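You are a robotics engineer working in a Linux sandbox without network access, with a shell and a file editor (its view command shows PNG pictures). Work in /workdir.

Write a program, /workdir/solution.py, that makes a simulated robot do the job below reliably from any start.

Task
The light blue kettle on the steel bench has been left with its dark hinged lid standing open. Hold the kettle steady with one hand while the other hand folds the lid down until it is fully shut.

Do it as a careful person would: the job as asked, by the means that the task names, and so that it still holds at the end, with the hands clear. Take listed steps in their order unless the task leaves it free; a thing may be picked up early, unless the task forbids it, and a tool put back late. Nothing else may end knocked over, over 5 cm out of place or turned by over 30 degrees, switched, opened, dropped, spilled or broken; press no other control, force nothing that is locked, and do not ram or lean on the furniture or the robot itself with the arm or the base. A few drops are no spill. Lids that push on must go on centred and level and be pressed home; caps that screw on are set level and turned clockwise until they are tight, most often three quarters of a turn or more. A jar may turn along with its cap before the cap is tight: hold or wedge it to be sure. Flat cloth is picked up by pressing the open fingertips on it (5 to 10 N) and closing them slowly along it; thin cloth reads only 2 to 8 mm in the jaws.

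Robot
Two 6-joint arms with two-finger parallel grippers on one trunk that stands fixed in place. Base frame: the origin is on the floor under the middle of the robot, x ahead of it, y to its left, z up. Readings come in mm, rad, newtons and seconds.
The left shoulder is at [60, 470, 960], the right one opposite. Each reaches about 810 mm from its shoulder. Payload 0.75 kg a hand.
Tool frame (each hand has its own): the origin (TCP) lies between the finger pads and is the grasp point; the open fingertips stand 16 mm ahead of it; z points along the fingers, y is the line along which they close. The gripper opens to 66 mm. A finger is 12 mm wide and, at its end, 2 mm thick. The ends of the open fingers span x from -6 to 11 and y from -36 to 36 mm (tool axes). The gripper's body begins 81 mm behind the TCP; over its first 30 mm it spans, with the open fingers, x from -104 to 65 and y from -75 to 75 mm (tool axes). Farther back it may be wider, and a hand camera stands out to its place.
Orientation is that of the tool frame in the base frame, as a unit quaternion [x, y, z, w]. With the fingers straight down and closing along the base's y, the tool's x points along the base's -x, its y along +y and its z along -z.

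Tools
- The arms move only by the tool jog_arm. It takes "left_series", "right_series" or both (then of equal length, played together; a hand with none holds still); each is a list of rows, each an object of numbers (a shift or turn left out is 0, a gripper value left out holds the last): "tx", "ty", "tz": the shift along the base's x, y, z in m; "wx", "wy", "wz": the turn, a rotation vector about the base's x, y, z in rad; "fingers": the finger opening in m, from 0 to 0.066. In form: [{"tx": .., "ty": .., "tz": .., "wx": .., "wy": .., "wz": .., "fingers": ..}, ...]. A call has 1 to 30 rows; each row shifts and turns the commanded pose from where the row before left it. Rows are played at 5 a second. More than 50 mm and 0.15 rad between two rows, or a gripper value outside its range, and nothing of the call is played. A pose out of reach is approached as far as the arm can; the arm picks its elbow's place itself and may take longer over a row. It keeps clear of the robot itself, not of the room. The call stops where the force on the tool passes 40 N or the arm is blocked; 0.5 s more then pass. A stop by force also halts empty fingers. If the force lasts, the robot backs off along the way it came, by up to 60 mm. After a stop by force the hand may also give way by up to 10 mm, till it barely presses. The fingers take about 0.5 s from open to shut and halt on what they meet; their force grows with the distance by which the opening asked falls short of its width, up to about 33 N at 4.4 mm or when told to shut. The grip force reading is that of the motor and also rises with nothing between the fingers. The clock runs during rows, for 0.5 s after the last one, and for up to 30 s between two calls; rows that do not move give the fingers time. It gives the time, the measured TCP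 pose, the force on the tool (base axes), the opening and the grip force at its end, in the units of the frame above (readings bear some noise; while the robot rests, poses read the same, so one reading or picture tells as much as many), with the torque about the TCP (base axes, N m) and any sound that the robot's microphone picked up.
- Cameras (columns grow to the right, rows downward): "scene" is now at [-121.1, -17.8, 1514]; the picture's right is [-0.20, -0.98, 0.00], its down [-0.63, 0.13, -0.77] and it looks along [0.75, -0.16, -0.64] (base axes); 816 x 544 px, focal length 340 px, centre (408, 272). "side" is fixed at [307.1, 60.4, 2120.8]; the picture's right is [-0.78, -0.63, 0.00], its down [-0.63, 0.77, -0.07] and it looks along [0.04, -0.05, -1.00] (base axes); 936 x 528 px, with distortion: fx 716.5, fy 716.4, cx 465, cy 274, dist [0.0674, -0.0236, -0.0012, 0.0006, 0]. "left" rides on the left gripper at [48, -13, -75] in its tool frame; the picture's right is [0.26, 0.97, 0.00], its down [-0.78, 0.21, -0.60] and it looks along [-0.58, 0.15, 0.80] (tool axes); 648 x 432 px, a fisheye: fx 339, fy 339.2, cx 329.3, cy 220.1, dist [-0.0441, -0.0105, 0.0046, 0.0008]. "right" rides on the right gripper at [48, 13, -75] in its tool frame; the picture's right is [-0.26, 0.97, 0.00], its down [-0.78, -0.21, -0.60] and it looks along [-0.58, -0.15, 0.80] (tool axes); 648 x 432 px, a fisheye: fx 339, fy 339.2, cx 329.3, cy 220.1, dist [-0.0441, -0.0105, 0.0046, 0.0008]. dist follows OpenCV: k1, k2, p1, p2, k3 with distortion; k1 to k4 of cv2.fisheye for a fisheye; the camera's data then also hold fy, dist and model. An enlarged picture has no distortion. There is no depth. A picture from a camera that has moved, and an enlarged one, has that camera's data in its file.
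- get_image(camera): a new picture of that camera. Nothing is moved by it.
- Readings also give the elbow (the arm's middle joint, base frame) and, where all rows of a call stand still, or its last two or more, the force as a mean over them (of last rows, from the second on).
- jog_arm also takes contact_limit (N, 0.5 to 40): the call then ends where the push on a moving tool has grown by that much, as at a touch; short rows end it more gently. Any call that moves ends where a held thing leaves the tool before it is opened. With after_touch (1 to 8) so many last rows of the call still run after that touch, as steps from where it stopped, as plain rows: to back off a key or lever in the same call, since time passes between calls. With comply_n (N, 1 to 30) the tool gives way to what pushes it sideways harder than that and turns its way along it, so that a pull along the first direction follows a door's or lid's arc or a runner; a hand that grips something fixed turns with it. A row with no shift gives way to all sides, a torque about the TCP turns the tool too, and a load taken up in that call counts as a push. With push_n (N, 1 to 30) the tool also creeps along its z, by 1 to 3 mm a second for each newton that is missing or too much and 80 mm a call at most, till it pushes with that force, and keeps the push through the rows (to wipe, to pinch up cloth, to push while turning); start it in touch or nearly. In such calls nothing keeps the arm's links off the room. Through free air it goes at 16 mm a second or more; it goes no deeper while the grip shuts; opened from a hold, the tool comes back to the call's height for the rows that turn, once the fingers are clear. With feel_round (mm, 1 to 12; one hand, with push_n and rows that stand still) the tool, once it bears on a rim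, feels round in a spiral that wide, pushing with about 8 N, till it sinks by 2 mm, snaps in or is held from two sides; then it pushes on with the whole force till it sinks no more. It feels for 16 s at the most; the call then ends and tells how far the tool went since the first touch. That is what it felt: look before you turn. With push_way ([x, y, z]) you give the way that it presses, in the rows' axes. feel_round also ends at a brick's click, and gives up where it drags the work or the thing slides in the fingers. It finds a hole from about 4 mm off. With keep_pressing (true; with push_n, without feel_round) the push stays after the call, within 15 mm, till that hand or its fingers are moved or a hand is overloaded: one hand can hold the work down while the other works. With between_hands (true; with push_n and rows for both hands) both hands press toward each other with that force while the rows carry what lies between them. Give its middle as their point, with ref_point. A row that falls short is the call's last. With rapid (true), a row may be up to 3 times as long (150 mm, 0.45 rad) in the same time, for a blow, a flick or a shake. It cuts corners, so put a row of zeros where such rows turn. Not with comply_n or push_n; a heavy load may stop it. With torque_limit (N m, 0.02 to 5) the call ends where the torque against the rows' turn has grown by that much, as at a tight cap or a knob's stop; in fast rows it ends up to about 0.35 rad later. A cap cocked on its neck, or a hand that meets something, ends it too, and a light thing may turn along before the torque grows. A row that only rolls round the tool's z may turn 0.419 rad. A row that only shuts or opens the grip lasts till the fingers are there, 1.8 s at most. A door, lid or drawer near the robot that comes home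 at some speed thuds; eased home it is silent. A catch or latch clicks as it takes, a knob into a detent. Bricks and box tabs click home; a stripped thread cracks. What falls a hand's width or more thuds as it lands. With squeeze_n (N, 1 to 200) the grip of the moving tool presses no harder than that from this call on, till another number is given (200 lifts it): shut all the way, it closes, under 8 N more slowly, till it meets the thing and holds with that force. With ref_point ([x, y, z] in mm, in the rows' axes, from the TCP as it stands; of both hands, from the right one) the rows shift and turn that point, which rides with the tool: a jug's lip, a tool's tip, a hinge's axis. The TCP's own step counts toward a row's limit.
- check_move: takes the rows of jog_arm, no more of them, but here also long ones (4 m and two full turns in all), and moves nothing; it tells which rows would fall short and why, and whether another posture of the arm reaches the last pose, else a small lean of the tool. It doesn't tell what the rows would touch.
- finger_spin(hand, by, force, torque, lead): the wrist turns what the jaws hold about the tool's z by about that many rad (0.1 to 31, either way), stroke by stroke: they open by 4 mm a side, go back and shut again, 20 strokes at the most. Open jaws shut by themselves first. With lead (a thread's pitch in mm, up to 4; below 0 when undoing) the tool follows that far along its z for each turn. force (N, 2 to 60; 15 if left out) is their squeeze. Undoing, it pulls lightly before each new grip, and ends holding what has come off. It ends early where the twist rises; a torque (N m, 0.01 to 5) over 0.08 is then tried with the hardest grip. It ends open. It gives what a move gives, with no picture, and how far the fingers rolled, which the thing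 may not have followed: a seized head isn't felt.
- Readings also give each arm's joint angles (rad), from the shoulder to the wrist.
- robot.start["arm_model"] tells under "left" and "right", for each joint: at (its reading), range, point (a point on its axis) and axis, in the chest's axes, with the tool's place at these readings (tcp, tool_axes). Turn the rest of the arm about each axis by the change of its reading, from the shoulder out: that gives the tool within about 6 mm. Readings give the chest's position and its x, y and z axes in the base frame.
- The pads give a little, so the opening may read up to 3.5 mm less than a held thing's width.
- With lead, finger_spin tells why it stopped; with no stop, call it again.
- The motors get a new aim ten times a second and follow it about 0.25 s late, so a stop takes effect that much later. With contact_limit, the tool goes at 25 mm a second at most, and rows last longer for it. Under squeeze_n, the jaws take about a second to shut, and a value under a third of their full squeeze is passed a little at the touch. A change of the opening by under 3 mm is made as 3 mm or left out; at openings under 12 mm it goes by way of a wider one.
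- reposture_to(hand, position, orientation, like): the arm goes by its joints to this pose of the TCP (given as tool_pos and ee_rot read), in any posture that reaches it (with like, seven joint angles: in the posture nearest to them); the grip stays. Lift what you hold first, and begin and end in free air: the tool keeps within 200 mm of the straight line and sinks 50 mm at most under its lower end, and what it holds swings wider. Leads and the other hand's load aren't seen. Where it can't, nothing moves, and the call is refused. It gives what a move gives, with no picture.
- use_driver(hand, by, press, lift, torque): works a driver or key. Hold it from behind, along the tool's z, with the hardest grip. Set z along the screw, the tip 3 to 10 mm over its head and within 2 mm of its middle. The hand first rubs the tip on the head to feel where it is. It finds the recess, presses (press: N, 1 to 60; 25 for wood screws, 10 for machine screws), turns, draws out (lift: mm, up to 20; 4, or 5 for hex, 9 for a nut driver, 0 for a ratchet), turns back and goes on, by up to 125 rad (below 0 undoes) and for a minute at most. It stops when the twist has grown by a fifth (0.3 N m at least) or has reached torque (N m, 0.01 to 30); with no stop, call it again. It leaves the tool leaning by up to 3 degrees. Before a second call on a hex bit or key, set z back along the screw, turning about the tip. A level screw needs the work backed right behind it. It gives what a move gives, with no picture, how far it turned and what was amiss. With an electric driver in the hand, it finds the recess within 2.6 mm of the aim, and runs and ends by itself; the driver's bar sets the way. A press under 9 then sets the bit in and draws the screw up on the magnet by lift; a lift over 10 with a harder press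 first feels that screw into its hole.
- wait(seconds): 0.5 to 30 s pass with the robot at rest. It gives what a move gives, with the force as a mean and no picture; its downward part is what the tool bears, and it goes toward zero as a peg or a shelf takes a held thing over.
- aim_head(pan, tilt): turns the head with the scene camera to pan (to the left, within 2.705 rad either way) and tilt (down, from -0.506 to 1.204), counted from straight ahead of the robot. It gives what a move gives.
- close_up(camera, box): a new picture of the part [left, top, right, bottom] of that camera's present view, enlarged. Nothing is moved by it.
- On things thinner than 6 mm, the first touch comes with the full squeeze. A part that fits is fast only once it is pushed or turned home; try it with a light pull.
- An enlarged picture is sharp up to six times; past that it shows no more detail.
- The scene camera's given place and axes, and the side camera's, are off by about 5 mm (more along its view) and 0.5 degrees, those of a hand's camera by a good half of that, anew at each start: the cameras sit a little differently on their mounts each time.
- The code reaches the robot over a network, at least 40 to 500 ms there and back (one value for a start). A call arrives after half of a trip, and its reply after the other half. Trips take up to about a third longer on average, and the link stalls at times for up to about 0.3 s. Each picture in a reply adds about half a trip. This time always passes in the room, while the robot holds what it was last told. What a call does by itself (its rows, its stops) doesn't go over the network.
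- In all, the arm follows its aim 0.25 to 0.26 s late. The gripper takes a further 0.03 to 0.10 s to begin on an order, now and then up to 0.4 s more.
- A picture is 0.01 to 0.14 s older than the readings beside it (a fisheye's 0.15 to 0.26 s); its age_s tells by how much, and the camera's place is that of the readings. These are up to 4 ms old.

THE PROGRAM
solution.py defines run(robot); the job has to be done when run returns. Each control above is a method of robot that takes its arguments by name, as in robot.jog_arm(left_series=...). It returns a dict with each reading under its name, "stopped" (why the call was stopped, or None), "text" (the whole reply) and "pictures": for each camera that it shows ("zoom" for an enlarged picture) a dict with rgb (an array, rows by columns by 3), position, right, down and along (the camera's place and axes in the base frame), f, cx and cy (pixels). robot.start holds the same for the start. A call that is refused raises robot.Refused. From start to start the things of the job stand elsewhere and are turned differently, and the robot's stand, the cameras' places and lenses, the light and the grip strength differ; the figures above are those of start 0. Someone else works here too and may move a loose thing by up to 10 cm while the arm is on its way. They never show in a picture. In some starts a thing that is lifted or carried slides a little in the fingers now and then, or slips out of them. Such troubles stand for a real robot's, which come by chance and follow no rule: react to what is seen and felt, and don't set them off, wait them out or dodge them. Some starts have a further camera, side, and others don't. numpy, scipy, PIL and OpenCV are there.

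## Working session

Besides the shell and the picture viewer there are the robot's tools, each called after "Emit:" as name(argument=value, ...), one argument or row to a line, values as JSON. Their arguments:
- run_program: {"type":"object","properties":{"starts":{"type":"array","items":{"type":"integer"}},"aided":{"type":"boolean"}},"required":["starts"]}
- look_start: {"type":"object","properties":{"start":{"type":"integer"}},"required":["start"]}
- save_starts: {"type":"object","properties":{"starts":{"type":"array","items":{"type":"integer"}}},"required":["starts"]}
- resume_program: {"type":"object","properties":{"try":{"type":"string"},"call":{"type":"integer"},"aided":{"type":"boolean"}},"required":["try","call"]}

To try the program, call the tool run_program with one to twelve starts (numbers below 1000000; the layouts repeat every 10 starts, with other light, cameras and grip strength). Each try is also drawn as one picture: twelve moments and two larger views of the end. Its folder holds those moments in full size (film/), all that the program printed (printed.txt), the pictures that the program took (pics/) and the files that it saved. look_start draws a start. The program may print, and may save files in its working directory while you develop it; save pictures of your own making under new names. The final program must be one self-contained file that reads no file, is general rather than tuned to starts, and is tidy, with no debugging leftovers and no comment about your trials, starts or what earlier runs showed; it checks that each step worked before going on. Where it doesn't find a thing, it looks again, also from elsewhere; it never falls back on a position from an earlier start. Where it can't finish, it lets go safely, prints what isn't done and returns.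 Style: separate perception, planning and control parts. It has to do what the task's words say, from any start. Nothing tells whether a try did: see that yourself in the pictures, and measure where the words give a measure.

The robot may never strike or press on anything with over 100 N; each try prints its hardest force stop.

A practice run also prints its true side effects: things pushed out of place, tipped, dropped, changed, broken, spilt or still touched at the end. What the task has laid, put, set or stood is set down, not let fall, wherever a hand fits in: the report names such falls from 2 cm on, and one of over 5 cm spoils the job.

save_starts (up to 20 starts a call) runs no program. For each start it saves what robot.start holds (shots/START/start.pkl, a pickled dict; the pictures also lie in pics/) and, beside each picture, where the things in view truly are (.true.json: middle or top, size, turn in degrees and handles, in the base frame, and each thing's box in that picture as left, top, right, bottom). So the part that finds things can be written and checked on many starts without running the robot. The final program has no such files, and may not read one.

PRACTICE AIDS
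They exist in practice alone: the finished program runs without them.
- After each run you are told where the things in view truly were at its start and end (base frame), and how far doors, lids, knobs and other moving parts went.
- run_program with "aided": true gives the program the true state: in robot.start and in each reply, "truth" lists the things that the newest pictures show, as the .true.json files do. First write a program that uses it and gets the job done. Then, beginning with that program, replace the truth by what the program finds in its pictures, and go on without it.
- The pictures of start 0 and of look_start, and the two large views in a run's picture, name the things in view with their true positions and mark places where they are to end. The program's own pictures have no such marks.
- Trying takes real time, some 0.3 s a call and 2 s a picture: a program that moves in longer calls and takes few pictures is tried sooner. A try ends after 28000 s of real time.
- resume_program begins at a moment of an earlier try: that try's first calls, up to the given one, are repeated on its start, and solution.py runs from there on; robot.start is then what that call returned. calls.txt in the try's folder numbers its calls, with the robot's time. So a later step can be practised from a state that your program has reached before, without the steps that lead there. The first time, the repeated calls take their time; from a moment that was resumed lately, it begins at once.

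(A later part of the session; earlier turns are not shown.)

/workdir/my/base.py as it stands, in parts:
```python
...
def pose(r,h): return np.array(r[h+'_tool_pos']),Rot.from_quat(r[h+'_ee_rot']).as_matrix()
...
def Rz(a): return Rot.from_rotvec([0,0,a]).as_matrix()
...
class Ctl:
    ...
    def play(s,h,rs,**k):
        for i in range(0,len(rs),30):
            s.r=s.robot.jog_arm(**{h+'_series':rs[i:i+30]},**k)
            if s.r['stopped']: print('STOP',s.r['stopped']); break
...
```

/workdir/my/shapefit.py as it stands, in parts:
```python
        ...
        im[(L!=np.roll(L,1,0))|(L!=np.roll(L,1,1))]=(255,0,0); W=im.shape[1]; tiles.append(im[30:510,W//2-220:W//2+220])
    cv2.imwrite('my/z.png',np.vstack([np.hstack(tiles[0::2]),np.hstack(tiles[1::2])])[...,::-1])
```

Emit:
run_program(
  starts=[2],
  aided=true,
)

```text
start 2: the program ran to its end; ended at 53 s after 61 calls; force stops 0; side effects: kettle is still touched; picture: runs/004_start2/film.png
truly, at the start (base frame, mm): kettle middle [466.0, -15.0, 998.0], turned -180.0 degrees; kettle lid middle [444.0, -16.0, 1156.0], turned to 82.0 degrees (shut 0.0, open 82.0); soup jug middle [350.0, 569.0, 963.0], turned -150.0 degrees; baking potato middle [381.0, -356.0, 928.0], turned -70.0 degrees; blue soup bowl middle [318.0, 300.0, 931.0], turned -90.0 degrees; small vegetable board middle [380.0, -350.0, 904.0], turned -90.0 degrees; microwave power dial middle [590.0, -453.0, 1094.0], turned to 180.0 degrees (shut 0.0, open 180.0); microwave timer dial middle [590.0, -453.0, 997.0], turned to 0.0 degrees (shut 0.0, open 300.0); soup kettle heat dial middle [538.0, 340.0, 952.0], turned to 210.0 degrees (shut 210.0, open 0.0); induction hob back right knob middle [305.0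, 775.0, 965.0], turned to 0.0 degrees (shut 0.0, open 170.0); microwave door middle [618.0, -224.0, 1041.0], turned to 0.0 degrees (shut 0.0, open 100.0); soup kettle lid middle [713.0, 340.0, 1225.0], turned -90.0 degrees
truly, at the end (base frame, mm): kettle middle [466.0, -14.0, 998.0], turned 179.0 degrees; kettle lid middle [494.0, -15.0, 1099.0], turned to -0.0 degrees (shut 0.0, open 82.0); kettle switch middle [443.0, 83.0, 922.0], turned to 0.0 degrees (shut 0.0, open 14.0); microwave door middle [618.0, -224.0, 1041.0], turned to 0.0 degrees (shut 0.0, open 100.0); blue soup bowl middle [318.0, 300.0, 931.0], turned -90.0 degrees; soup kettle heat dial middle [538.0, 340.0, 952.0], turned to 210.0 degrees (shut 210.0, open 0.0); soup kettle lid middle [713.0, 340.0, 1225.0], turned -90.0 degrees; baking potato middle [381.0, -356.0, 928.0], turned -70.0 degrees; small vegetable board middle [380.0, -350.0, 904.0], turned -90.0 degrees; soup kettle middle [713.0, 340.0, 1050.0], turned -90.0 degrees
truly, parts that move: kettle lid turns from 0 (shut) to 82 (open) degrees: 82 at the start, -0 to 82 on the way, -0 at the end; microwave power dial turns from 0 (shut) to 180 (open) degrees: 180 at the start, 180 to 180 on the way, 180 at the end; microwave timer dial turns from 0 (shut) to 300 (open) degrees: 0 at the start, 0 to 0 on the way, 0 at the end; soup kettle heat dial turns from 210 (shut) to 0 (open) degrees: 210 at the start, 210 to 210 on the way, 210 at the end; induction hob back right knob turns from 0 (shut) to 170 (open) degrees: 0 at the start, 0 to 0 on the way, 0 at the end; microwave door turns from 0 (shut) to 100 (open) degrees: 0 at the start, 0 to 0 on the way, 0 at the end; kettle switch turns from 0 (shut) to 14 (open) degrees: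 0 at the start, 0 to 0 on the way, 0 at the end; microwave turntable turns from 0 (shut) to 90 (open) degrees: 0 at the start, 0 to 0 on the way, 0 at the end
right [ 1.31  0.15  1.68 -1.2   0.76  1.48]
pre 6.2 [466.0, -15.0, 998.0] -180.0 82.0 F [-0.5, 0.4, -1.8] [0.2, 1.2, 5.7] 66.0 []
pre2 8.5 [466.0, -15.0, 998.0] -180.0 82.0 F [-0.2, -0.1, -0.5] [-5.8, -12.1, -0.9] 66.0 []
at 10.8 [466.0, -15.0, 998.0] -180.0 82.0 F [-0.2, -1.0, -1.2] [-7.2, -12.1, -0.5] 66.0 []
grip 13.2 [465.0, -15.0, 998.0] 180.0 81.9 F [0.1, -0.6, -0.2] [-5.3, -9.1, 1.1] 21.6 []
left [-0.84  0.03  1.32 -0.17  0.66 -2.95]
look 24.1 [466.0, -14.0, 998.0] 180.0 81.8 F [-4.6, 7.3, -4.6] [-4.1, -6.0, 1.7] 21.6 []
start 26.4 [466.0, -14.0, 998.0] 180.0 81.8 F [-9.0, 10.1, -5.7] [-3.7, -5.9, 2.8] 21.6 []
th82 28.6 [466.0, -14.0, 998.0] 179.0 81.8 F [-10.9, 10.1, -8.9] [-4.5, -6.1, 3.3] 21.6 []
   err [-0.1 -3.2  1.3]
th72 30.3 [466.0, -14.0, 998.0] 179.0 77.3 F [-12.7, 10.1, -8.4] [-4.3, -5.0, 2.6] 21.6 []
   err [ 0.1  0.3 -0.1]
th60 31.9 [466.0, -14.0, 998.0] 179.0 -0.0 F [-11.9, 9.7, -7.8] [-3.8, -4.3, 2.9] 21.6 ['heard: click']
   err [ 0.2  0.8 -0.2]
th45 33.7 [466.0, -14.0, 998.0] 179.0 -0.0 F [-11.1, 9.8, -5.0] [-3.8, -4.4, 2.6] 21.6 []
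   err [-1.  -0.4 -1.8]
  backoff 35.6 [466.0, -14.0, 998.0] 179.0 -0.0 F [12.1, -10.8, 1.6] [-3.0, -4.9, 2.2] 21.6 []
th30 37.6 [466.0, -14.0, 998.0] 179.0 -0.0 F [0.2, -0.6, 5.9] [-2.5, -4.3, 2.8] 21.6 []
   err [-8.5  4.4 20.9]
th15 40.2 [466.0, -14.0, 998.0] 179.0 -0.0 F [1.4, -2.2, 6.0] [-3.4, -4.1, 2.7] 21.6 []
   err [-1.5  1.2  1.4]
th5 41.8 [466.0, -14.0, 998.0] 179.0 -0.0 F [-2.3, 2.0, 2.9] [-3.4, -3.1, 2.1] 21.6 []
   err [ 1.1  0.1 -1.5]
  backoff 43.1 [466.0, -14.0, 998.0] 179.0 -0.0 F [-10.2, 7.6, -7.0] [-2.7, -3.2, 3.3] 21.6 []
th0 44.9 [466.0, -14.0, 998.0] 179.0 -0.0 F [7.2, -5.4, 6.2] [-3.7, -3.3, 3.8] 21.6 []
   err [-0.3 -0.9  4.5]
th-4 46.2 [466.0, -14.0, 998.0] 179.0 -0.0 F [4.1, -2.7, 4.4] [-2.4, -3.7, 2.6] 21.6 []
   err [-1.3 -1.8  3. ]
th-8 48.2 [466.0, -14.0, 998.0] 179.0 -0.0 F [4.3, -1.6, 4.8] [-3.3, -3.1, 2.7] 21.6 []
   err [-1.1 -0.5  2.1]
th-12 49.7 [466.0, -14.0, 998.0] 179.0 -0.0 F [1.1, 1.6, 4.3] [-2.7, -3.3, 2.7] 21.6 []
   err [-0.3  0.8  1.2]
off 52.6 [466.0, -14.0, 998.0] 179.0 -0.0 F [11.8, -10.9, 4.0] [-2.6, -2.9, 3.0] 21.6 []
```

```bash
cd /workdir; cat > my/showexp.py <<'E'
import sys; sys.path.insert(0,'my')
from base import *
o=pickle.load(open(sys.argv[1],'rb')); sel=[int(a) for a in sys.argv[2:]]
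rows_=[]
for i in sel:
    tag,r,t,z,h=o[i]; a=cv2.resize(z['rgb'],(486,324)); b=cv2.resize(h['rgb'],(486,324)); cv2.putText(a,tag,(5,20),0,.7,(255,255,0),2); rows_.append(np.hstack([a,b]))
n=len(rows_)//2
cv2.imwrite('my/z.png',np.hstack([np.vstack(rows_[:n]),np.vstack(rows_[n:])])[...,::-1])
E
python3 my/showexp.py runs/004_start2/exp.pkl 0 1 3 4 5 7; sed -n 25,45p runs/004_start2/calls.txt | tr '\n' ';'
cat my/base.py > solution.py; cat >> solution.py <<'E'
def run(robot):
    c=Ctl(robot); 
    O=np.array([496,-15,900.]); K=Rz(np.pi)
    def lid():
        r=robot.close_up(camera='scene',box=[330,170,410,240]); t={x['name']:x for x in r['truth']}; return t.get('kettle lid',{}).get('now'),r.get('time_s')
    d=K@[-1,0,-.2]
    for i in range(24):
        c.play('left',[dict(tx=d[0]*.002,ty=d[1]*.002,tz=d[2]*.002)])
        t={x['name']:x for x in c.r['truth']}
        a=lid(); print(i,c.r['time_s'],pose(c.r,'left')[0],c.r['left_wrist_force'],a,[l for l in c.r['text'].split('\n') if 'heard' in l])
        if a[0]<76:
            print([lid() for _ in range(5)])
        if a[0]<1: break
    print(robot.wait(seconds=.5)['text'][-150:])
    for v in (25,-25,25,-25):
        p=pose(c.r,'left')[0]; c.play('left',[dict(tz=v/5000)]*5); p1=pose(c.r,'left')[0]; c.r=robot.wait(seconds=1);  print(v,(p1-p).round(1),(pose(c.r,'left')[0]-p).round(1))
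E
```

```text
25 27.0 s close_up;26 27.2 s get_image;27 28.6 s jog_arm;28 28.9 s get_image;29 30.3 s jog_arm;30 30.5 s get_image;31 31.9 s jog_arm;32 32.1 s get_image;33 33.7 s jog_arm;34 33.9 s get_image;35 34.2 s close_up;36 34.4 s get_image;37 35.6 s jog_arm;38 35.8 s get_image;39 37.6 s jog_arm;40 37.8 s get_image;41 40.2 s jog_arm;42 40.4 s get_image;43 41.8 s jog_arm;44 41.9 s get_image;45 43.1 s jog_arm;
```

View /workdir/my/z.png

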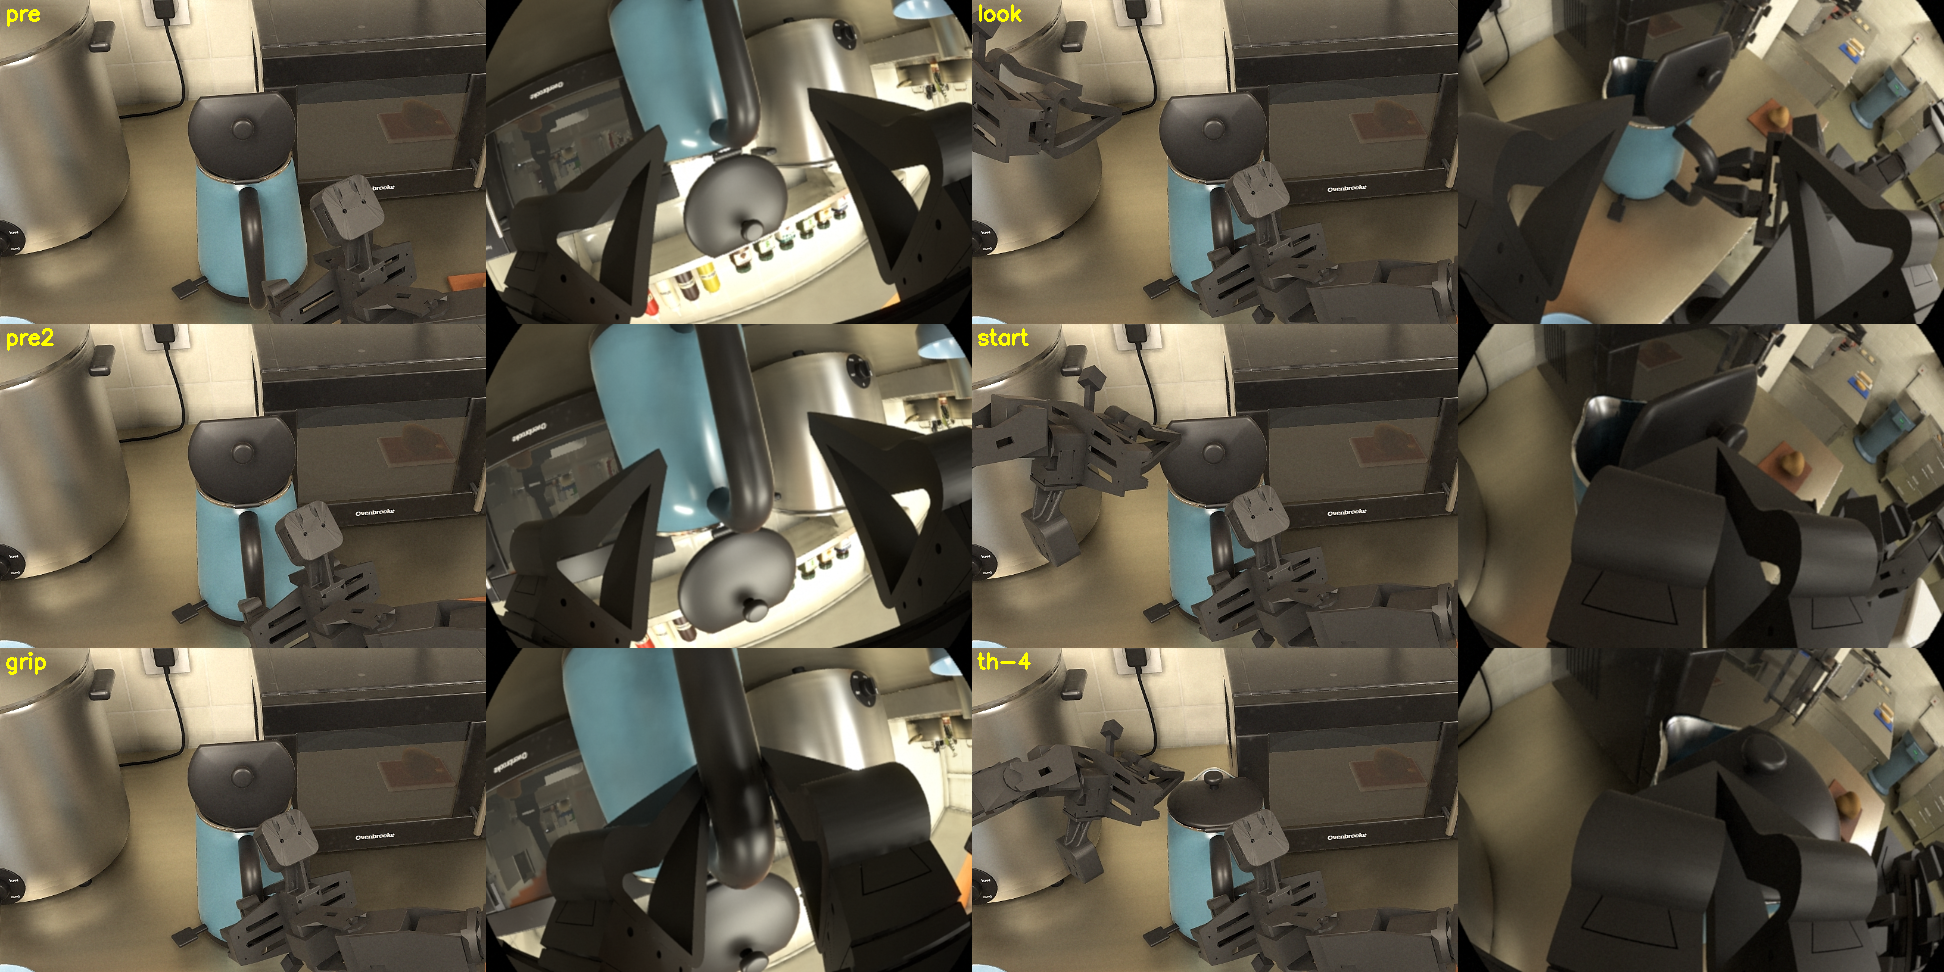

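Emit:
resume_program(
  try="runs/004_start2",
  call=28,
  aided=true,
)

```text
start 2: the program ran to its end; ended at 60 s after 44 calls; force stops 0; side effects: kettle is still touched; picture: runs/005_start2/film.png
truly, at the start (base frame, mm): kettle middle [466.0, -15.0, 998.0], turned -180.0 degrees; kettle lid middle [444.0, -16.0, 1156.0], turned to 82.0 degrees (shut 0.0, open 82.0); soup jug middle [350.0, 569.0, 963.0], turned -150.0 degrees; baking potato middle [381.0, -356.0, 928.0], turned -70.0 degrees; blue soup bowl middle [318.0, 300.0, 931.0], turned -90.0 degrees; small vegetable board middle [380.0, -350.0, 904.0], turned -90.0 degrees; microwave power dial middle [590.0, -453.0, 1094.0], turned to 180.0 degrees (shut 0.0, open 180.0); microwave timer dial middle [590.0, -453.0, 997.0], turned to 0.0 degrees (shut 0.0, open 300.0); soup kettle heat dial middle [538.0, 340.0, 952.0], turned to 210.0 degrees (shut 210.0, open 0.0); induction hob back right knob middle [305.0, 775.0, 965.0], turned to 0.0 degrees (shut 0.0, open 170.0); microwave door middle [618.0, -224.0, 1041.0], turned to 0.0 degrees (shut 0.0, open 100.0); soup kettle lid middle [713.0, 340.0, 1225.0], turned -90.0 degrees
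truly, at the end (base frame, mm): kettle middle [466.0, -14.0, 998.0], turned 179.0 degrees; kettle lid middle [494.0, -15.0, 1099.0], turned to -0.0 degrees (shut 0.0, open 82.0); kettle switch middle [443.0, 83.0, 922.0], turned to 0.0 degrees (shut 0.0, open 14.0); microwave door middle [618.0, -224.0, 1041.0], turned to 0.0 degrees (shut 0.0, open 100.0); blue soup bowl middle [318.0, 300.0, 931.0], turned -90.0 degrees; baking potato middle [381.0, -356.0, 928.0], turned -70.0 degrees; small vegetable board middle [380.0, -350.0, 904.0], turned -90.0 degrees; soup kettle heat dial middle [538.0, 340.0, 952.0], turned to 210.0 degrees (shut 210.0, open 0.0); soup kettle lid middle [713.0, 340.0, 1225.0], turned -90.0 degrees; soup kettle middle [713.0, 340.0, 1050.0], turned -90.0 degrees
truly, parts that move: kettle lid turns from 0 (shut) to 82 (open) degrees: 82 at the start, -0 to 82 on the way, -0 at the end; microwave power dial turns from 0 (shut) to 180 (open) degrees: 180 at the start, 180 to 180 on the way, 180 at the end; microwave timer dial turns from 0 (shut) to 300 (open) degrees: 0 at the start, 0 to 0 on the way, 0 at the end; soup kettle heat dial turns from 210 (shut) to 0 (open) degrees: 210 at the start, 210 to 210 on the way, 210 at the end; induction hob back right knob turns from 0 (shut) to 170 (open) degrees: 0 at the start, 0 to 0 on the way, 0 at the end; microwave door turns from 0 (shut) to 100 (open) degrees: 0 at the start, 0 to 0 on the way, 0 at the end; kettle switch turns from 0 (shut) to 14 (open) degrees: 0 at the start, 0 to 0 on the way, 0 at the end
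0 29.9 [ 432.3   24.5 1192.8] [-11.0, 10.8, -7.9] (81.8, None) []
1 31.1 [ 433.8   24.6 1193. ] [-12.2, 9.8, -8.3] (81.8, None) []
2 32.3 [ 435.4   24.4 1192.3] [-9.9, 9.3, -7.1] (81.8, None) []
3 33.5 [ 437.8   25.  1192.2] [-12.5, 10.8, -8.1] (81.0, None) []
4 34.7 [ 439.9   24.3 1191.1] [-11.6, 10.5, -7.9] (79.5, None) []
5 35.9 [ 442.4   25.  1190.3] [-12.0, 9.9, -7.3] (77.9, None) []
6 37.0 [ 445.    24.8 1190.4] [-11.3, 10.0, -8.9] (76.4, None) []
7 38.3 [ 446.4   24.6 1190.2] [-11.9, 10.1, -9.0] (75.4, None) []
[(75.4, None), (75.4, None), (75.4, None), (75.4, None), (75.4, None)]
8 40.8 [ 448.2   25.  1188.9] [-11.6, 10.6, -7.9] (63.9, None) []
[(-0.0, None), (-0.0, None), (-0.0, None), (-0.0, None), (-0.0, None)]
9 43.6 [ 450.6   24.8 1188.5] [-11.7, 10.9, -8.1] (-0.0, None) []
[(-0.0, None), (-0.0, None), (-0.0, None), (-0.0, None), (-0.0, None)]
240.1]
chest position: [-0.1, 0.2, 960.0]
chest axes: [[1.0, 0.0, 0.0001], [0.0, 1.0, 0.0001], [-0.0001, -0.0001, 1.0]]
head pan, tilt: [-0.14, 0.768]
25 [ 0.4 -0.1 25.9] [ 0.5 -0.2 26.2]
-25 [  1.7  -2.  -29. ] [  2.   -1.9 -29.6]
25 [-1.6  1.8 29.3] [-1.5  1.7 29.6]
-25 [  1.1  -2.4 -28.9] [  1.2  -2.2 -29.4]
```

```bash
mkdir -p /workdir/src && cd /workdir/src && cat > a_models.py <<'E'
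"""Hold the kettle by its handle with one hand and fold its lid shut with the other.

Lengths are in mm and angles in rad. The kettle's frame has its origin on the bench under
the body's axis, x toward the handle and z up. The lid's frame has its origin in the hinge
and the kettle's axes when the lid is shut.
"""
from dataclasses import dataclass, field, replace
from itertools import product

import cv2
import numpy as np
from scipy.ndimage import gaussian_filter1d, map_coordinates, maximum_filter
from scipy.spatial.transform import Rotation

rad = np.radians
UP = np.array([0.0, 0.0, 1.0])


class Setback(Exception):
    """A step did not work out; the job may be taken up again."""


# ======================================================================================
# Geometry and the shapes of the kettle and the hand
# ======================================================================================

def turn(vector):
    """Rotation matrix of a rotation vector."""
    return Rotation.from_rotvec(vector).as_matrix()


def turn_about(axis, angle):
    """Rotation matrices about one of the three axes, for any array of angles."""
    i, j = (axis + 1) % 3, (axis + 2) % 3
    matrix = np.zeros(np.shape(angle) + (3, 3))
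    matrix[..., axis, axis] = 1
    matrix[..., i, i] = matrix[..., j, j] = np.cos(angle)
    matrix[..., j, i], matrix[..., i, j] = np.sin(angle), -np.sin(angle)
    return matrix


def unit(vector):
    return vector / (np.linalg.norm(vector, axis=-1, keepdims=True) + 1e-12)


def pointing(azimuth, pitch):
    """Unit vector at this azimuth that dips by the pitch."""
    return np.array([np.cos(azimuth) * np.cos(pitch), np.sin(azimuth) * np.cos(pitch), -np.sin(pitch)])


def tool_axes(along, closing):
    """Tool axes with the fingers along one direction, closing as nearly as can be along the other."""
    y = unit(closing - (closing @ along) * along)
    x = y[[1, 2, 0]] * along[[2, 0, 1]] - y[[2, 0, 1]] * along[[1, 2, 0]]
    return np.column_stack([x, y, along])


def prism_distance(*faces):
    """Signed distance to a solid, from the signed distances to its square-set faces."""
    faces = np.stack(np.broadcast_arrays(*faces))
    return np.linalg.norm(np.maximum(faces, 0), axis=0) + np.minimum(faces.max(axis=0), 0)


@dataclass
class Pose:
    position: np.ndarray
    axes: np.ndarray

    def to_base(self, points):
        return np.asarray(points, float) @ self.axes.T + self.position

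    def to_local(self, points):
        return (points - self.position) @ self.axes

    def carry(self, other):
        """A pose given in this frame, in the frame that this one is given in."""
        return Pose(self.to_base(other.position), self.axes @ other.axes)

    def shifted(self, shift):
        return Pose(self.position + shift, self.axes)

    def backed(self, distance):
        return self.shifted(-distance * self.axes[:, 2])

    def offset_to(self, other):
        """Shift and rotation vector that lead to the other pose."""
        return other.position - self.position, Rotation.from_matrix(other.axes @ self.axes.T).as_rotvec()


BENCH_Z = 900.0
BODY_Z = [17, 24, 50, 90, 140, 194, 196]
BODY_RADIUS = [77.4, 77.3, 75.3, 70.4, 65.0, 59.0, 59.0]
RIM_Z = 196.0
HANDLE_X, HANDLE_RADIUS = 123.5, 11.0
HINGE = np.array([60.0, 0.0, 199.0])
LID_RADIUS, LID_LENGTH = 59.0, 103.5
LID_UNDERSIDE, LID_TOP = -4.0, 7.0
KNOB_X = -74.5
LID_OPEN = rad(82)

FINGERTIP = 16.0
FINGER_X = 2.5
WIDE_OPEN = 66.0


def lid_frame(angle):
    return Pose(HINGE, turn_about(1, angle))


@dataclass
class Kettle(Pose):
    lid: float = LID_OPEN

    @property
    def yaw(self):
        return np.arctan2(self.axes[1, 0], self.axes[0, 0])

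    def apart(self, other):
        """How far the body or the handle lies from that of the other estimate."""
        marks = [[0, 0, 130], [HANDLE_X, 0, 130]]
        return np.linalg.norm(self.to_base(marks) - other.to_base(marks), axis=1).max()


def body_distance(points):
    """Distance of points in the kettle's frame from its body, spout and handle."""
    x, y, z = np.moveaxis(points, -1, 0)
    body = prism_distance(np.hypot(x, y) - np.interp(z, BODY_Z, BODY_RADIUS), z - RIM_Z)
    spout = np.linalg.norm(points - [-69, 0, 184], axis=-1) - 14
    loop = prism_distance(np.abs(x - 62) - 33, np.abs(z - 111.5) - 40.5) - 29
    return np.minimum.reduce([body, spout, np.hypot(loop, y) - HANDLE_RADIUS])


def lid_distance(points, angle):
    """Distance of points in the kettle's frame from its lid and knob."""
    local = lid_frame(angle).to_local(points)
    x, y, z = np.moveaxis(local, -1, 0)
    outline = np.maximum(np.hypot(x + HINGE[0], y) - LID_RADIUS, -x - LID_LENGTH)
    plate = prism_distance(outline, np.maximum(z - LID_TOP, LID_UNDERSIDE - z))
    return np.minimum(plate, np.linalg.norm(local - [KNOB_X, 0, 18], axis=-1) - 13)


def finger_spheres(opening):
    """Spheres (x, y, z, radius) in the tool frame that cover both wedge-shaped fingers."""
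    z = np.array([14, 9, 3, -5, -14, -25, -38, -52, -66])
    radius = np.interp(-z, [-14, 5, 35, 55], [2, 5.5, 10.5, 12.5])
    spread = np.interp(-z, [-14, 55, 66], [4, 16, 10])
    middle = np.interp(-z, [-14, 55], [FINGER_X, 0])
    return np.vstack([np.c_[middle + edge * spread, side * (opening / 2 + radius), z, radius]
                      for side in (-1, 1) for edge in (-1, 0, 1)])


def palm_spheres(side):
    """Spheres in the tool frame that cover the rail, the wrist, the bracket and the camera."""
    camera_y = -13 if side == "left" else 13
    rail = [(x, y, -102, 23) for x in (-9, 9) for y in (-50, -25, 0, 25, 50)]
    wrist = [(0, 0, -135, 31), (0, 0, -168, 31), (0, 0, -200, 36)]
    bracket = [(-48, 0, -122, 22), (-82, 0, -110, 31)]
    return np.array(rail + wrist + bracket + [(28, camera_y, -82, 9), (50, camera_y, -79, 17)], float)


class ArmModel:
    """Kinematics of one arm. A posture is: waist, upper arm's lean, elbow, forearm roll,
    wrist bend, tool roll."""

    LOWEST = np.array([-2.0, -1.4, 0.45, -2.85, 0.3, -2.85])
    HIGHEST = np.array([2.0, 1.3, 2.7, 2.85, 2.05, 2.85])

    def __init__(self, side, start):
        model = start["arm_model"][side]
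        shoulder, elbow, wrist = (np.array(model["point"][i]) for i in (1, 3, 5))
        self.side = side
        self.shoulder = shoulder + start["chest position"]
        self.upper, self.fore, self.tool = np.linalg.norm(
            [elbow - shoulder, wrist - elbow, model["tcp"] - wrist], axis=1)

    def postures(self, poses):
        """Elbow-up postures for these poses; one out of reach gives a straight elbow."""
        axes = np.array([pose.axes for pose in poses])
        wrist = np.array([pose.position for pose in poses]) - self.tool * axes[:, :, 2] - self.shoulder
        reach = np.linalg.norm(wrist, axis=1)
        waist = np.arctan2(wrist[:, 1], wrist[:, 0])
        elbow = np.arccos(np.clip((reach**2 - self.upper**2 - self.fore**2) / (2 * self.upper * self.fore), -1, 1))
        lean = np.arccos(wrist[:, 2] / reach) - np.arctan2(self.fore * np.sin(elbow),
                                                           self.upper + self.fore * np.cos(elbow))
        rest = (turn_about(2, waist) @ turn_about(1, lean + elbow)).transpose(0, 2, 1) @ axes
        return np.c_[waist, lean, elbow, np.arctan2(rest[:, 1, 2], rest[:, 0, 2]),
                     np.arccos(np.clip(rest[:, 2, 2], -1, 1)), np.arctan2(rest[:, 2, 1], -rest[:, 2, 0])]

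    def _links(self, postures):
        waist, lean, elbow, roll, bend, spin = postures.T
        upper = turn_about(2, waist) @ turn_about(1, lean)
        fore = upper @ turn_about(1, elbow)
        axes = fore @ turn_about(2, roll) @ turn_about(1, bend) @ turn_about(2, spin)
        elbows = self.shoulder + self.upper * upper[:, :, 2]
        wrists = elbows + self.fore * fore[:, :, 2]
        return elbows, wrists, wrists + self.tool * axes[:, :, 2], axes

    def poses(self, postures):
        return [Pose(*pose) for pose in zip(*self._links(postures)[2:])]

    def spheres(self, postures, opening):
        """Centres (posture, sphere, 3) and radii of the fingers, the palm and the forearm, in this order."""
        elbows, wrists, tcps, axes = self._links(postures)
        hand = np.vstack([finger_spheres(opening), palm_spheres(self.side)])
        along = np.linspace(0, 0.88, 8)[:, None]
        forearm = elbows[:, None] + along * (wrists - elbows)[:, None]
        centres = np.concatenate([hand[:, :3] @ axes.transpose(0, 2, 1) + tcps[:, None], forearm], axis=1)
        return centres, np.r_[hand[:, 3], np.full(len(along), 36.0)]

    def joint_room(self, postures):
        """Least margin to the working limits along a path; negative also where a joint would jump."""
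        if len(postures) > 1 and np.abs(np.diff(postures, axis=0)).max() > 0.9:
            return -1.0
        return min((postures - self.LOWEST).min(), (self.HIGHEST - postures).min())


E
cat > c_planning.py <<'E'
# ======================================================================================
# Planning
# ======================================================================================

HOLD_OPENING = 58.0
STAND_OFF = 95.0
LID_EDGE = np.array([-82.0, 54.5])
LID_OVERLAP = 24.0
LID_PLAY = 7.0
RIM_GAP = 3.0
FINGER_SPHERES = len(finger_spheres(0))


@dataclass
class Surroundings:
    """What the arms keep clear of besides the kettle."""
    boxes: list = field(default_factory=list)
    drums: list = field(default_factory=list)

    def distance(self, points, kettle):
        """Crockery and food are not mapped: the arms stay above their height all over the bench."""
        x, y, z = np.moveaxis(points, -1, 0)
        from_kettle = np.hypot(x - kettle.position[0], y - kettle.position[1])
        distances = [z - BENCH_Z - np.interp(from_kettle, [300, 380], [65, 125])]
        for low, high in self.boxes:
            distances.append(prism_distance(*np.moveaxis(np.maximum(low - points, points - high), -1, 0)))
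        for centre, radius, top in self.drums:
            distances.append(prism_distance(np.hypot(x - centre[0], y - centre[1]) - radius, z - top))
        return np.minimum.reduce(distances)


def spheres_apart(first, second):
    """Least gap between two sets of spheres, each given as centres and radii."""
    (a, a_radii), (b, b_radii) = first, second
    gaps = np.linalg.norm(a[:, :, None] - b.reshape(-1, 3), axis=-1)
    return (gaps - a_radii[:, None] - np.tile(b_radii, len(b))).min()


@dataclass
class Hold:
    """A grip on the upright part of the handle; the poses are in the kettle's frame."""
    side: str
    azimuth: float
    pitch: float
    height: float

    @property
    def grip(self):
        along = pointing(np.pi + self.azimuth, self.pitch)
        axes = tool_axes(along, np.array([-along[1], along[0], 0]))
        return Pose(np.array([HANDLE_X, 0, self.height]) + 3 * along, axes)

    @property
    def look(self):
        return self.grip.backed(STAND_OFF)


@dataclass
class Fold:
    """A way to take the lid's side edge between the fingers, lower it and press it home.

    The fingers' azimuth and pitch pass from `first` at the open lid to `last` at the shut
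    one; `flip` tells which finger is the lower. The poses are in the kettle's frame.
    """
    side: str
    first: np.ndarray
    last: np.ndarray
    flip: int

    def _along(self, angle):
        return pointing(*(self.last + (self.first - self.last) * angle / LID_OPEN))

    def slant(self, angle):
        """Angle between the fingers and the lid's plane."""
        return np.arcsin(self._along(angle) @ lid_frame(angle).axes[:, 2])

    @property
    def edge(self):
        """The point of the lid's frame where its edge passes between the fingers."""
        return np.array([LID_EDGE[0], -np.sign(np.sin(self.last[0])) * LID_EDGE[1], 0])

    @property
    def opening(self):
        """Just wide enough for the lid never to be clamped."""
        slant = max(abs(self.slant(angle)) for angle in (LID_OPEN, LID_OPEN / 2, 0))
        return LID_OVERLAP * np.tan(slant) + (LID_TOP - LID_UNDERSIDE) / np.cos(slant) + LID_PLAY

    def bearing(self, angle, opening, overlap=LID_OVERLAP):
        """The pose in which the lid, at this angle, lies on the lower finger."""
        lid, along, slant = lid_frame(angle), self._along(angle), self.slant(angle)
        axes = tool_axes(along, self.flip * lid.axes[:, 2])
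        lower = min(0, -max(overlap, 0) * np.tan(slant)) + LID_UNDERSIDE / np.cos(slant)
        offset = [-FINGER_X, self.flip * (lower + opening / 2), overlap - FINGERTIP]
        return Pose(lid.to_base(self.edge) + axes @ offset, axes)

    @property
    def straddle(self):
        """The open lid stands midway between the fingers."""
        return self.bearing(LID_OPEN, self.opening - LID_PLAY)

    @property
    def look(self):
        return self.straddle.backed(STAND_OFF)

    def lowering(self, step=rad(4)):
        """Poses along the lid's arc, until the lower finger is just over the rim."""
        first, last = LID_OPEN - rad(6), self._over_rim(LID_OVERLAP)
        opening = self.opening
        return [self.bearing(angle, opening) for angle in np.linspace(first, last, int((first - last) / step) + 2)]

    def drawing_out(self):
        """Poses in which the lid sinks on the tapering finger as that is drawn from under it."""
        return [self.bearing(self._over_rim(overlap), self.opening, overlap) for overlap in (18, 12, 6, 0, -10, -25)]

    @staticmethod
    def _over_rim(overlap):
        """The lid's angle on a lower finger that clears the rim."""
        thickness = np.interp(overlap, [0, LID_OVERLAP], [3, 12])
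        return (RIM_Z + RIM_GAP + thickness - HINGE[2] - LID_UNDERSIDE) / -LID_EDGE[0]

    @property
    def press(self):
        """The shut fingertips touch the shut lid beside its knob."""
        axes = tool_axes(pointing(self.last[0], rad(32)), self.flip * UP)
        spot = HINGE + [-78, np.sign(self.edge[1]) * 32, LID_TOP]
        return Pose(spot - axes @ [FINGER_X, 0, FINGERTIP], axes)

    @property
    def beside(self):
        """Above and beside the shut lid, where the hand waits before and after the press."""
        return self.press.backed(55).shifted(15 * UP)


class Planner:
    """Chooses hands, grips and routes that are in reach and keep clear of everything."""

    def __init__(self, arms, surroundings):
        self.arms, self.surroundings = arms, surroundings

    def _clearances(self, spheres, kettle):
        """Gaps (posture, sphere) to the surroundings and the kettle's body, and the centres in its frame."""
        centres, radii = spheres
        local = kettle.to_local(centres)
        return self.surroundings.distance(centres, kettle) - radii, body_distance(local) - radii, local

    def _rate_hold(self, hold, kettle):
        arm, grip = self.arms[hold.side], kettle.carry(hold.grip)
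        postures = arm.postures([grip.backed(back) for back in np.linspace(0, STAND_OFF, 6)])
        room = arm.joint_room(postures)
        if room < 0:
            return None
        centres, radii = arm.spheres(postures, HOLD_OPENING)
        around, body, local = self._clearances((centres, radii), kettle)
        lid = lid_distance(local, kettle.lid) - radii
        gap = min(around.min(), body.min(), lid.min() - 10)
        if gap < 6:
            return None
        merit = min(gap, 16) + 0.2 * min(around.min(), 40) + 25 * min(room, 0.3)
        merit -= 4 * hold.azimuth**2 + 12 * abs(hold.pitch - rad(25)) + 0.05 * abs(hold.height - 130)
        return merit, hold, (centres[:1], radii)

    def _rate_fold(self, fold, kettle):
        slant = max(abs(fold.slant(LID_OPEN)), abs(fold.slant(0)))
        arm = self.arms[fold.side]
        if slant > rad(45) or arm.joint_room(arm.postures([kettle.carry(fold.straddle)])) < 0:
            return None
        arc = fold.lowering(rad(15))
        path = [fold.look, fold.straddle, *arc, fold.drawing_out()[-1], fold.beside, fold.press]
        postures = arm.postures([kettle.carry(pose) for pose in path])
        room = arm.joint_room(postures)
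        if room < 0:
            return None
        centres, radii = arm.spheres(postures, fold.opening)
        around, body, local = self._clearances((centres, radii), kettle)
        palm = slice(FINGER_SPHERES, None)
        lid = (lid_distance(local[:2], LID_OPEN) - radii)[:, palm]
        gap = min(around.min(), body[:, palm].min(), lid.min())
        if gap < 10:
            return None
        askew = abs(abs(np.angle(np.exp(1j * fold.last[0]))) - rad(85))
        sees_body = fold.straddle.axes[2, 0] > 0
        merit = 0.5 * min(gap, 30) + 25 * min(room, 0.3) + 8 * sees_body
        merit -= 30 * slant**2 + 12 * askew**2 + 1.5 * np.abs(np.diff(postures, axis=0)).sum(axis=0).max()
        return merit, fold, (centres, radii)

    def _holds(self, side, kettle):
        options = product(rad(np.arange(-110, 111, 10)), rad([5, 15, 25, 35, 45]), [115, 130, 145])
        return self._ranked(self._rate_hold(Hold(side, *option), kettle) for option in options)

    def _folds(self, side, kettle):
        azimuths = [edge * azimuth for edge in (-1, 1) for azimuth in range(42, 139, 8)]
        options = product(azimuths, [0, 12, 24, 36], [-20, 0, 20], [4, 12], [-1, 1])
        folds = (Fold(side, rad([azimuth, pitch]), rad([azimuth + swing, last_pitch]), flip)
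                 for azimuth, pitch, swing, last_pitch, flip in options)
        return self._ranked(self._rate_fold(fold, kettle) for fold in folds)

    @staticmethod
    def _ranked(rated):
        return sorted(filter(None, rated), key=lambda option: -option[0])

    def choose(self, kettle):
        """The best pair of a hold and a fold in which the two arms stay apart."""
        best, best_merit = None, -np.inf
        for holder, folder in (("left", "right"), ("right", "left")):
            holds = self._holds(holder, kettle)[:25]
            folds = self._folds(folder, kettle)[:40] if holds else []
            for (hold_merit, hold, held), (fold_merit, fold, swept) in product(holds, folds):
                if hold_merit + fold_merit > best_merit:
                    gap = spheres_apart(held, swept)
                    merit = hold_merit + fold_merit - 0.3 * max(0, 50 - gap)
                    if gap > 25 and merit > best_merit:
                        best, best_merit = (hold, fold), merit
        if best is None:
            raise Setback("no way to reach both the handle and the lid")
        return best

    def route(self, side, start, goal, kettle, other_arm):
        """Poses through free air, straight in the joints or by way of one raised pose."""
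        arm = self.arms[side]
        first, last = arm.postures([start, goal])
        inward = unit((arm.shoulder - goal.position) * [1, 1, 0])
        middle = arm.poses((first + last)[None] / 2)[0]
        vias = [pose.shifted(rise * UP + pull * inward) for pose in (goal, middle, start)
                for rise in (0, 60, 130) for pull in (0, 70, 150)]
        best, best_merit = None, -np.inf
        for via in arm.postures(vias):
            if arm.joint_room(via[None]) < -0.1:
                continue
            legs = [np.linspace(a, b, int(np.abs(b - a).max() / 0.06) + 2) for a, b in ((first, via), (via, last))]
            postures = np.vstack([legs[0], legs[1][1:]])
            centres, radii = arm.spheres(postures, WIDE_OPEN)
            around, body, local = self._clearances((centres, radii), kettle)
            lid = lid_distance(local, kettle.lid) - radii
            gaps = np.minimum(around, np.minimum(body, lid) - 15).min(axis=1)
            gap = min(gaps.min(), spheres_apart((centres[::2], radii), other_arm) - 15)
            length = np.linalg.norm(np.diff(centres[:, 0], axis=0), axis=1).sum()
            merit = min(gap, 45) + 0.3 * np.minimum(gaps, 60).mean() - 0.04 * length - 0.1 * len(postures)
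            if gap > min(5, gaps[0] - 3) and merit > best_merit:
                best, best_merit = postures, merit
        if best is None:
            raise Setback(f"no free way for the {side} arm")
        return arm.poses(best[1:])


E
cd /workdir; cat > my/feas.py <<'E'
import sys,pickle,time,json
exec(open('src/a_models.py').read()+open('src/c_planning.py').read())
st=pickle.load(open('shots/0/start.pkl','rb')); arms={s:ArmModel(s,st) for s in('left','right')}
def room(dx,dy): return Surroundings([(np.array([590+dx,-505+dy,900]),np.array([960+dx,-50+dy,1180]))],[(np.array([713+dx,340+dy]),172,1230)])
def desc(h,f): return f"hold {h.side[0]} az{np.degrees(h.azimuth):.0f} p{np.degrees(h.pitch):.0f} h{h.height} | fold {np.degrees(f.first).round()} {np.degrees(f.last).round()} flip{f.flip} camup {f.straddle.axes[2,0]>0} slant {np.degrees(f.slant(LID_OPEN)):.0f} w{f.opening:.0f}"
if __name__=='__main__':
  for s in range(10):
    T={x['name']:x for c in('scene','side') for x in json.load(open(f'shots/{s}/pics/000_{c}.true.json'))['things']}
    k=T['kettle']; y=rad(k['yaw']); K=Kettle(np.array([k['centre'][0]-30*np.cos(y),k['centre'][1]-30*np.sin(y),900]),turn_about(2,y))
    b=T['small vegetable board']['centre']; P=Planner(arms,room(b[0]-380,b[1]+350)); t=time.time()
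    try: h,f=P.choose(K); print(s,k['yaw'],desc(h,f),f'{time.time()-t:.1f}s', [len(P._holds(x,K)) for x in arms],[len(P._folds(x,K)) for x in arms])
    except Setback as e: print(s,k['yaw'],e,[len(P._holds(x,K)) for x in arms],[len(P._folds(x,K)) for x in arms])
E
OMP_NUM_THREADS=1 python3 my/feas.py
```

```text
0 91.0 hold l az10 p25 h145 | fold [-82.   0.] [-82.   4.] flip-1 camup True slant 8 w21 0.6s [101, 0] [73, 45]
1 -124.0 hold r az20 p25 h145 | fold [98.  0.] [98. 12.] flip1 camup True slant -8 w23 2.7s [17, 186] [74, 57]
2 -180.0 hold r az0 p25 h145 | fold [90. 24.] [110.  12.] flip-1 camup False slant -3 w27 1.4s [108, 119] [5, 0]
3 -130.0 hold r az-20 p25 h145 | fold [90.  0.] [110.  12.] flip1 camup True slant 0 w23 1.7s [42, 186] [109, 29]
4 -135.0 hold r az-20 p25 h145 | fold [106.   0.] [106.  12.] flip1 camup True slant -16 w25 2.6s [24, 189] [60, 38]
5 -137.0 hold r az-10 p25 h145 | fold [106.  12.] [106.  12.] flip1 camup True slant -17 w27 1.7s [52, 181] [118, 38]
6 148.0 hold l az10 p25 h145 | fold [-82.  36.] [-82.  12.] flip1 camup False slant 2 w24 1.3s [162, 59] [6, 52]
7 34.0 hold l az80 p25 h130 | fold [50. 12.] [50. 12.] flip1 camup True slant 36 w38 0.4s [21, 0] [32, 22]
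8 164.0 hold l az0 p25 h145 | fold [-98.  24.] [-98.  12.] flip1 camup False slant -11 w27 1.4s [122, 103] [7, 13]
9 169.0 hold l az0 p25 h145 | fold [-82.  24.] [-82.   4.] flip1 camup False slant 4 w20 1.8s [134, 96] [82, 96]
```

```bash
cd /workdir; cat > my/feasmap.py <<'E'
import sys; sys.path.insert(0,'my')
from feas import *
from multiprocessing import Pool
def one(a):
    x,y,yaw=a; K=Kettle(np.array([x,y,900.]),turn_about(2,rad(yaw))); P=Planner(arms,room(0 if x<500 else 50,0))
    try: h,f=P.choose(K); return ('U' if f.straddle.axes[2,0]>0 else 'd')
    except Setback: 
        H=[len(P._holds(s,K))>0 for s in('left','right')]; F=[len(P._folds(s,K))>0 for s in('right','left')]
        return 'H' if not any(H) else 'x' if any(a and b for a,b in zip(H,F)) else 'F'
yaws=list(range(-180,180,15))
print('            '+''.join('^' if y%90==0 else ' ' for y in yaws),'(-180,-90,0,90)')
with Pool(2) as p:
  for x in (330,400,470,540):
    for y in (-160,-80,0,100):
        print(f'{x:5d} {y:5d} '+''.join(p.map(one,[(x,y,a) for a in yaws])),flush=True)
E
OMP_NUM_THREADS=1 OPENBLAS_NUM_THREADS=1 python3 my/feasmap.py
```

```text
            ^     ^     ^     ^      (-180,-90,0,90)
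  330  -160 ddUUUUFFFFUUUUUUUUUUUUdd
  330   -80 ddUUUUUUUUUUUUUUUUUUUUUd
  330     0 ddUUUUUUUUUUUUUUUUUUUUUd
  330   100 dddUUUUUUUUUUUUUFUUUUUUd
  400  -160 ddUUUFFFFFFUUUUUUUUUUUdd
  400   -80 ddUUUUUUFFUUUUUUUUUUUUdd
  400     0 dddUUUUUUUUUUUUUUUUUUUdd
  400   100 dddUUUUUUUUUUUUFFFUUUUUd
  470  -160 dddFFFFFFHHHHHHHUUUUUddd
  470   -80 dddUUUUFFHHHHHUUUUUUUUdd
  470     0 dddUUUUUUHHHHHUFUUUUUUdd
  470   100 dddUUUUUUUHHHHHHFFUUUUUd
  540  -160 ddFFFFFFFHHHHHHHUUUUUddd
  540   -80 ddxxFUFFFHHHHHHUUUUUUddd
  540     0 dddUUUUUFHHHHHFFFUUUUUdd
  540   100 FFdUUUUUUxHHHHHHHFFFFxxF
```

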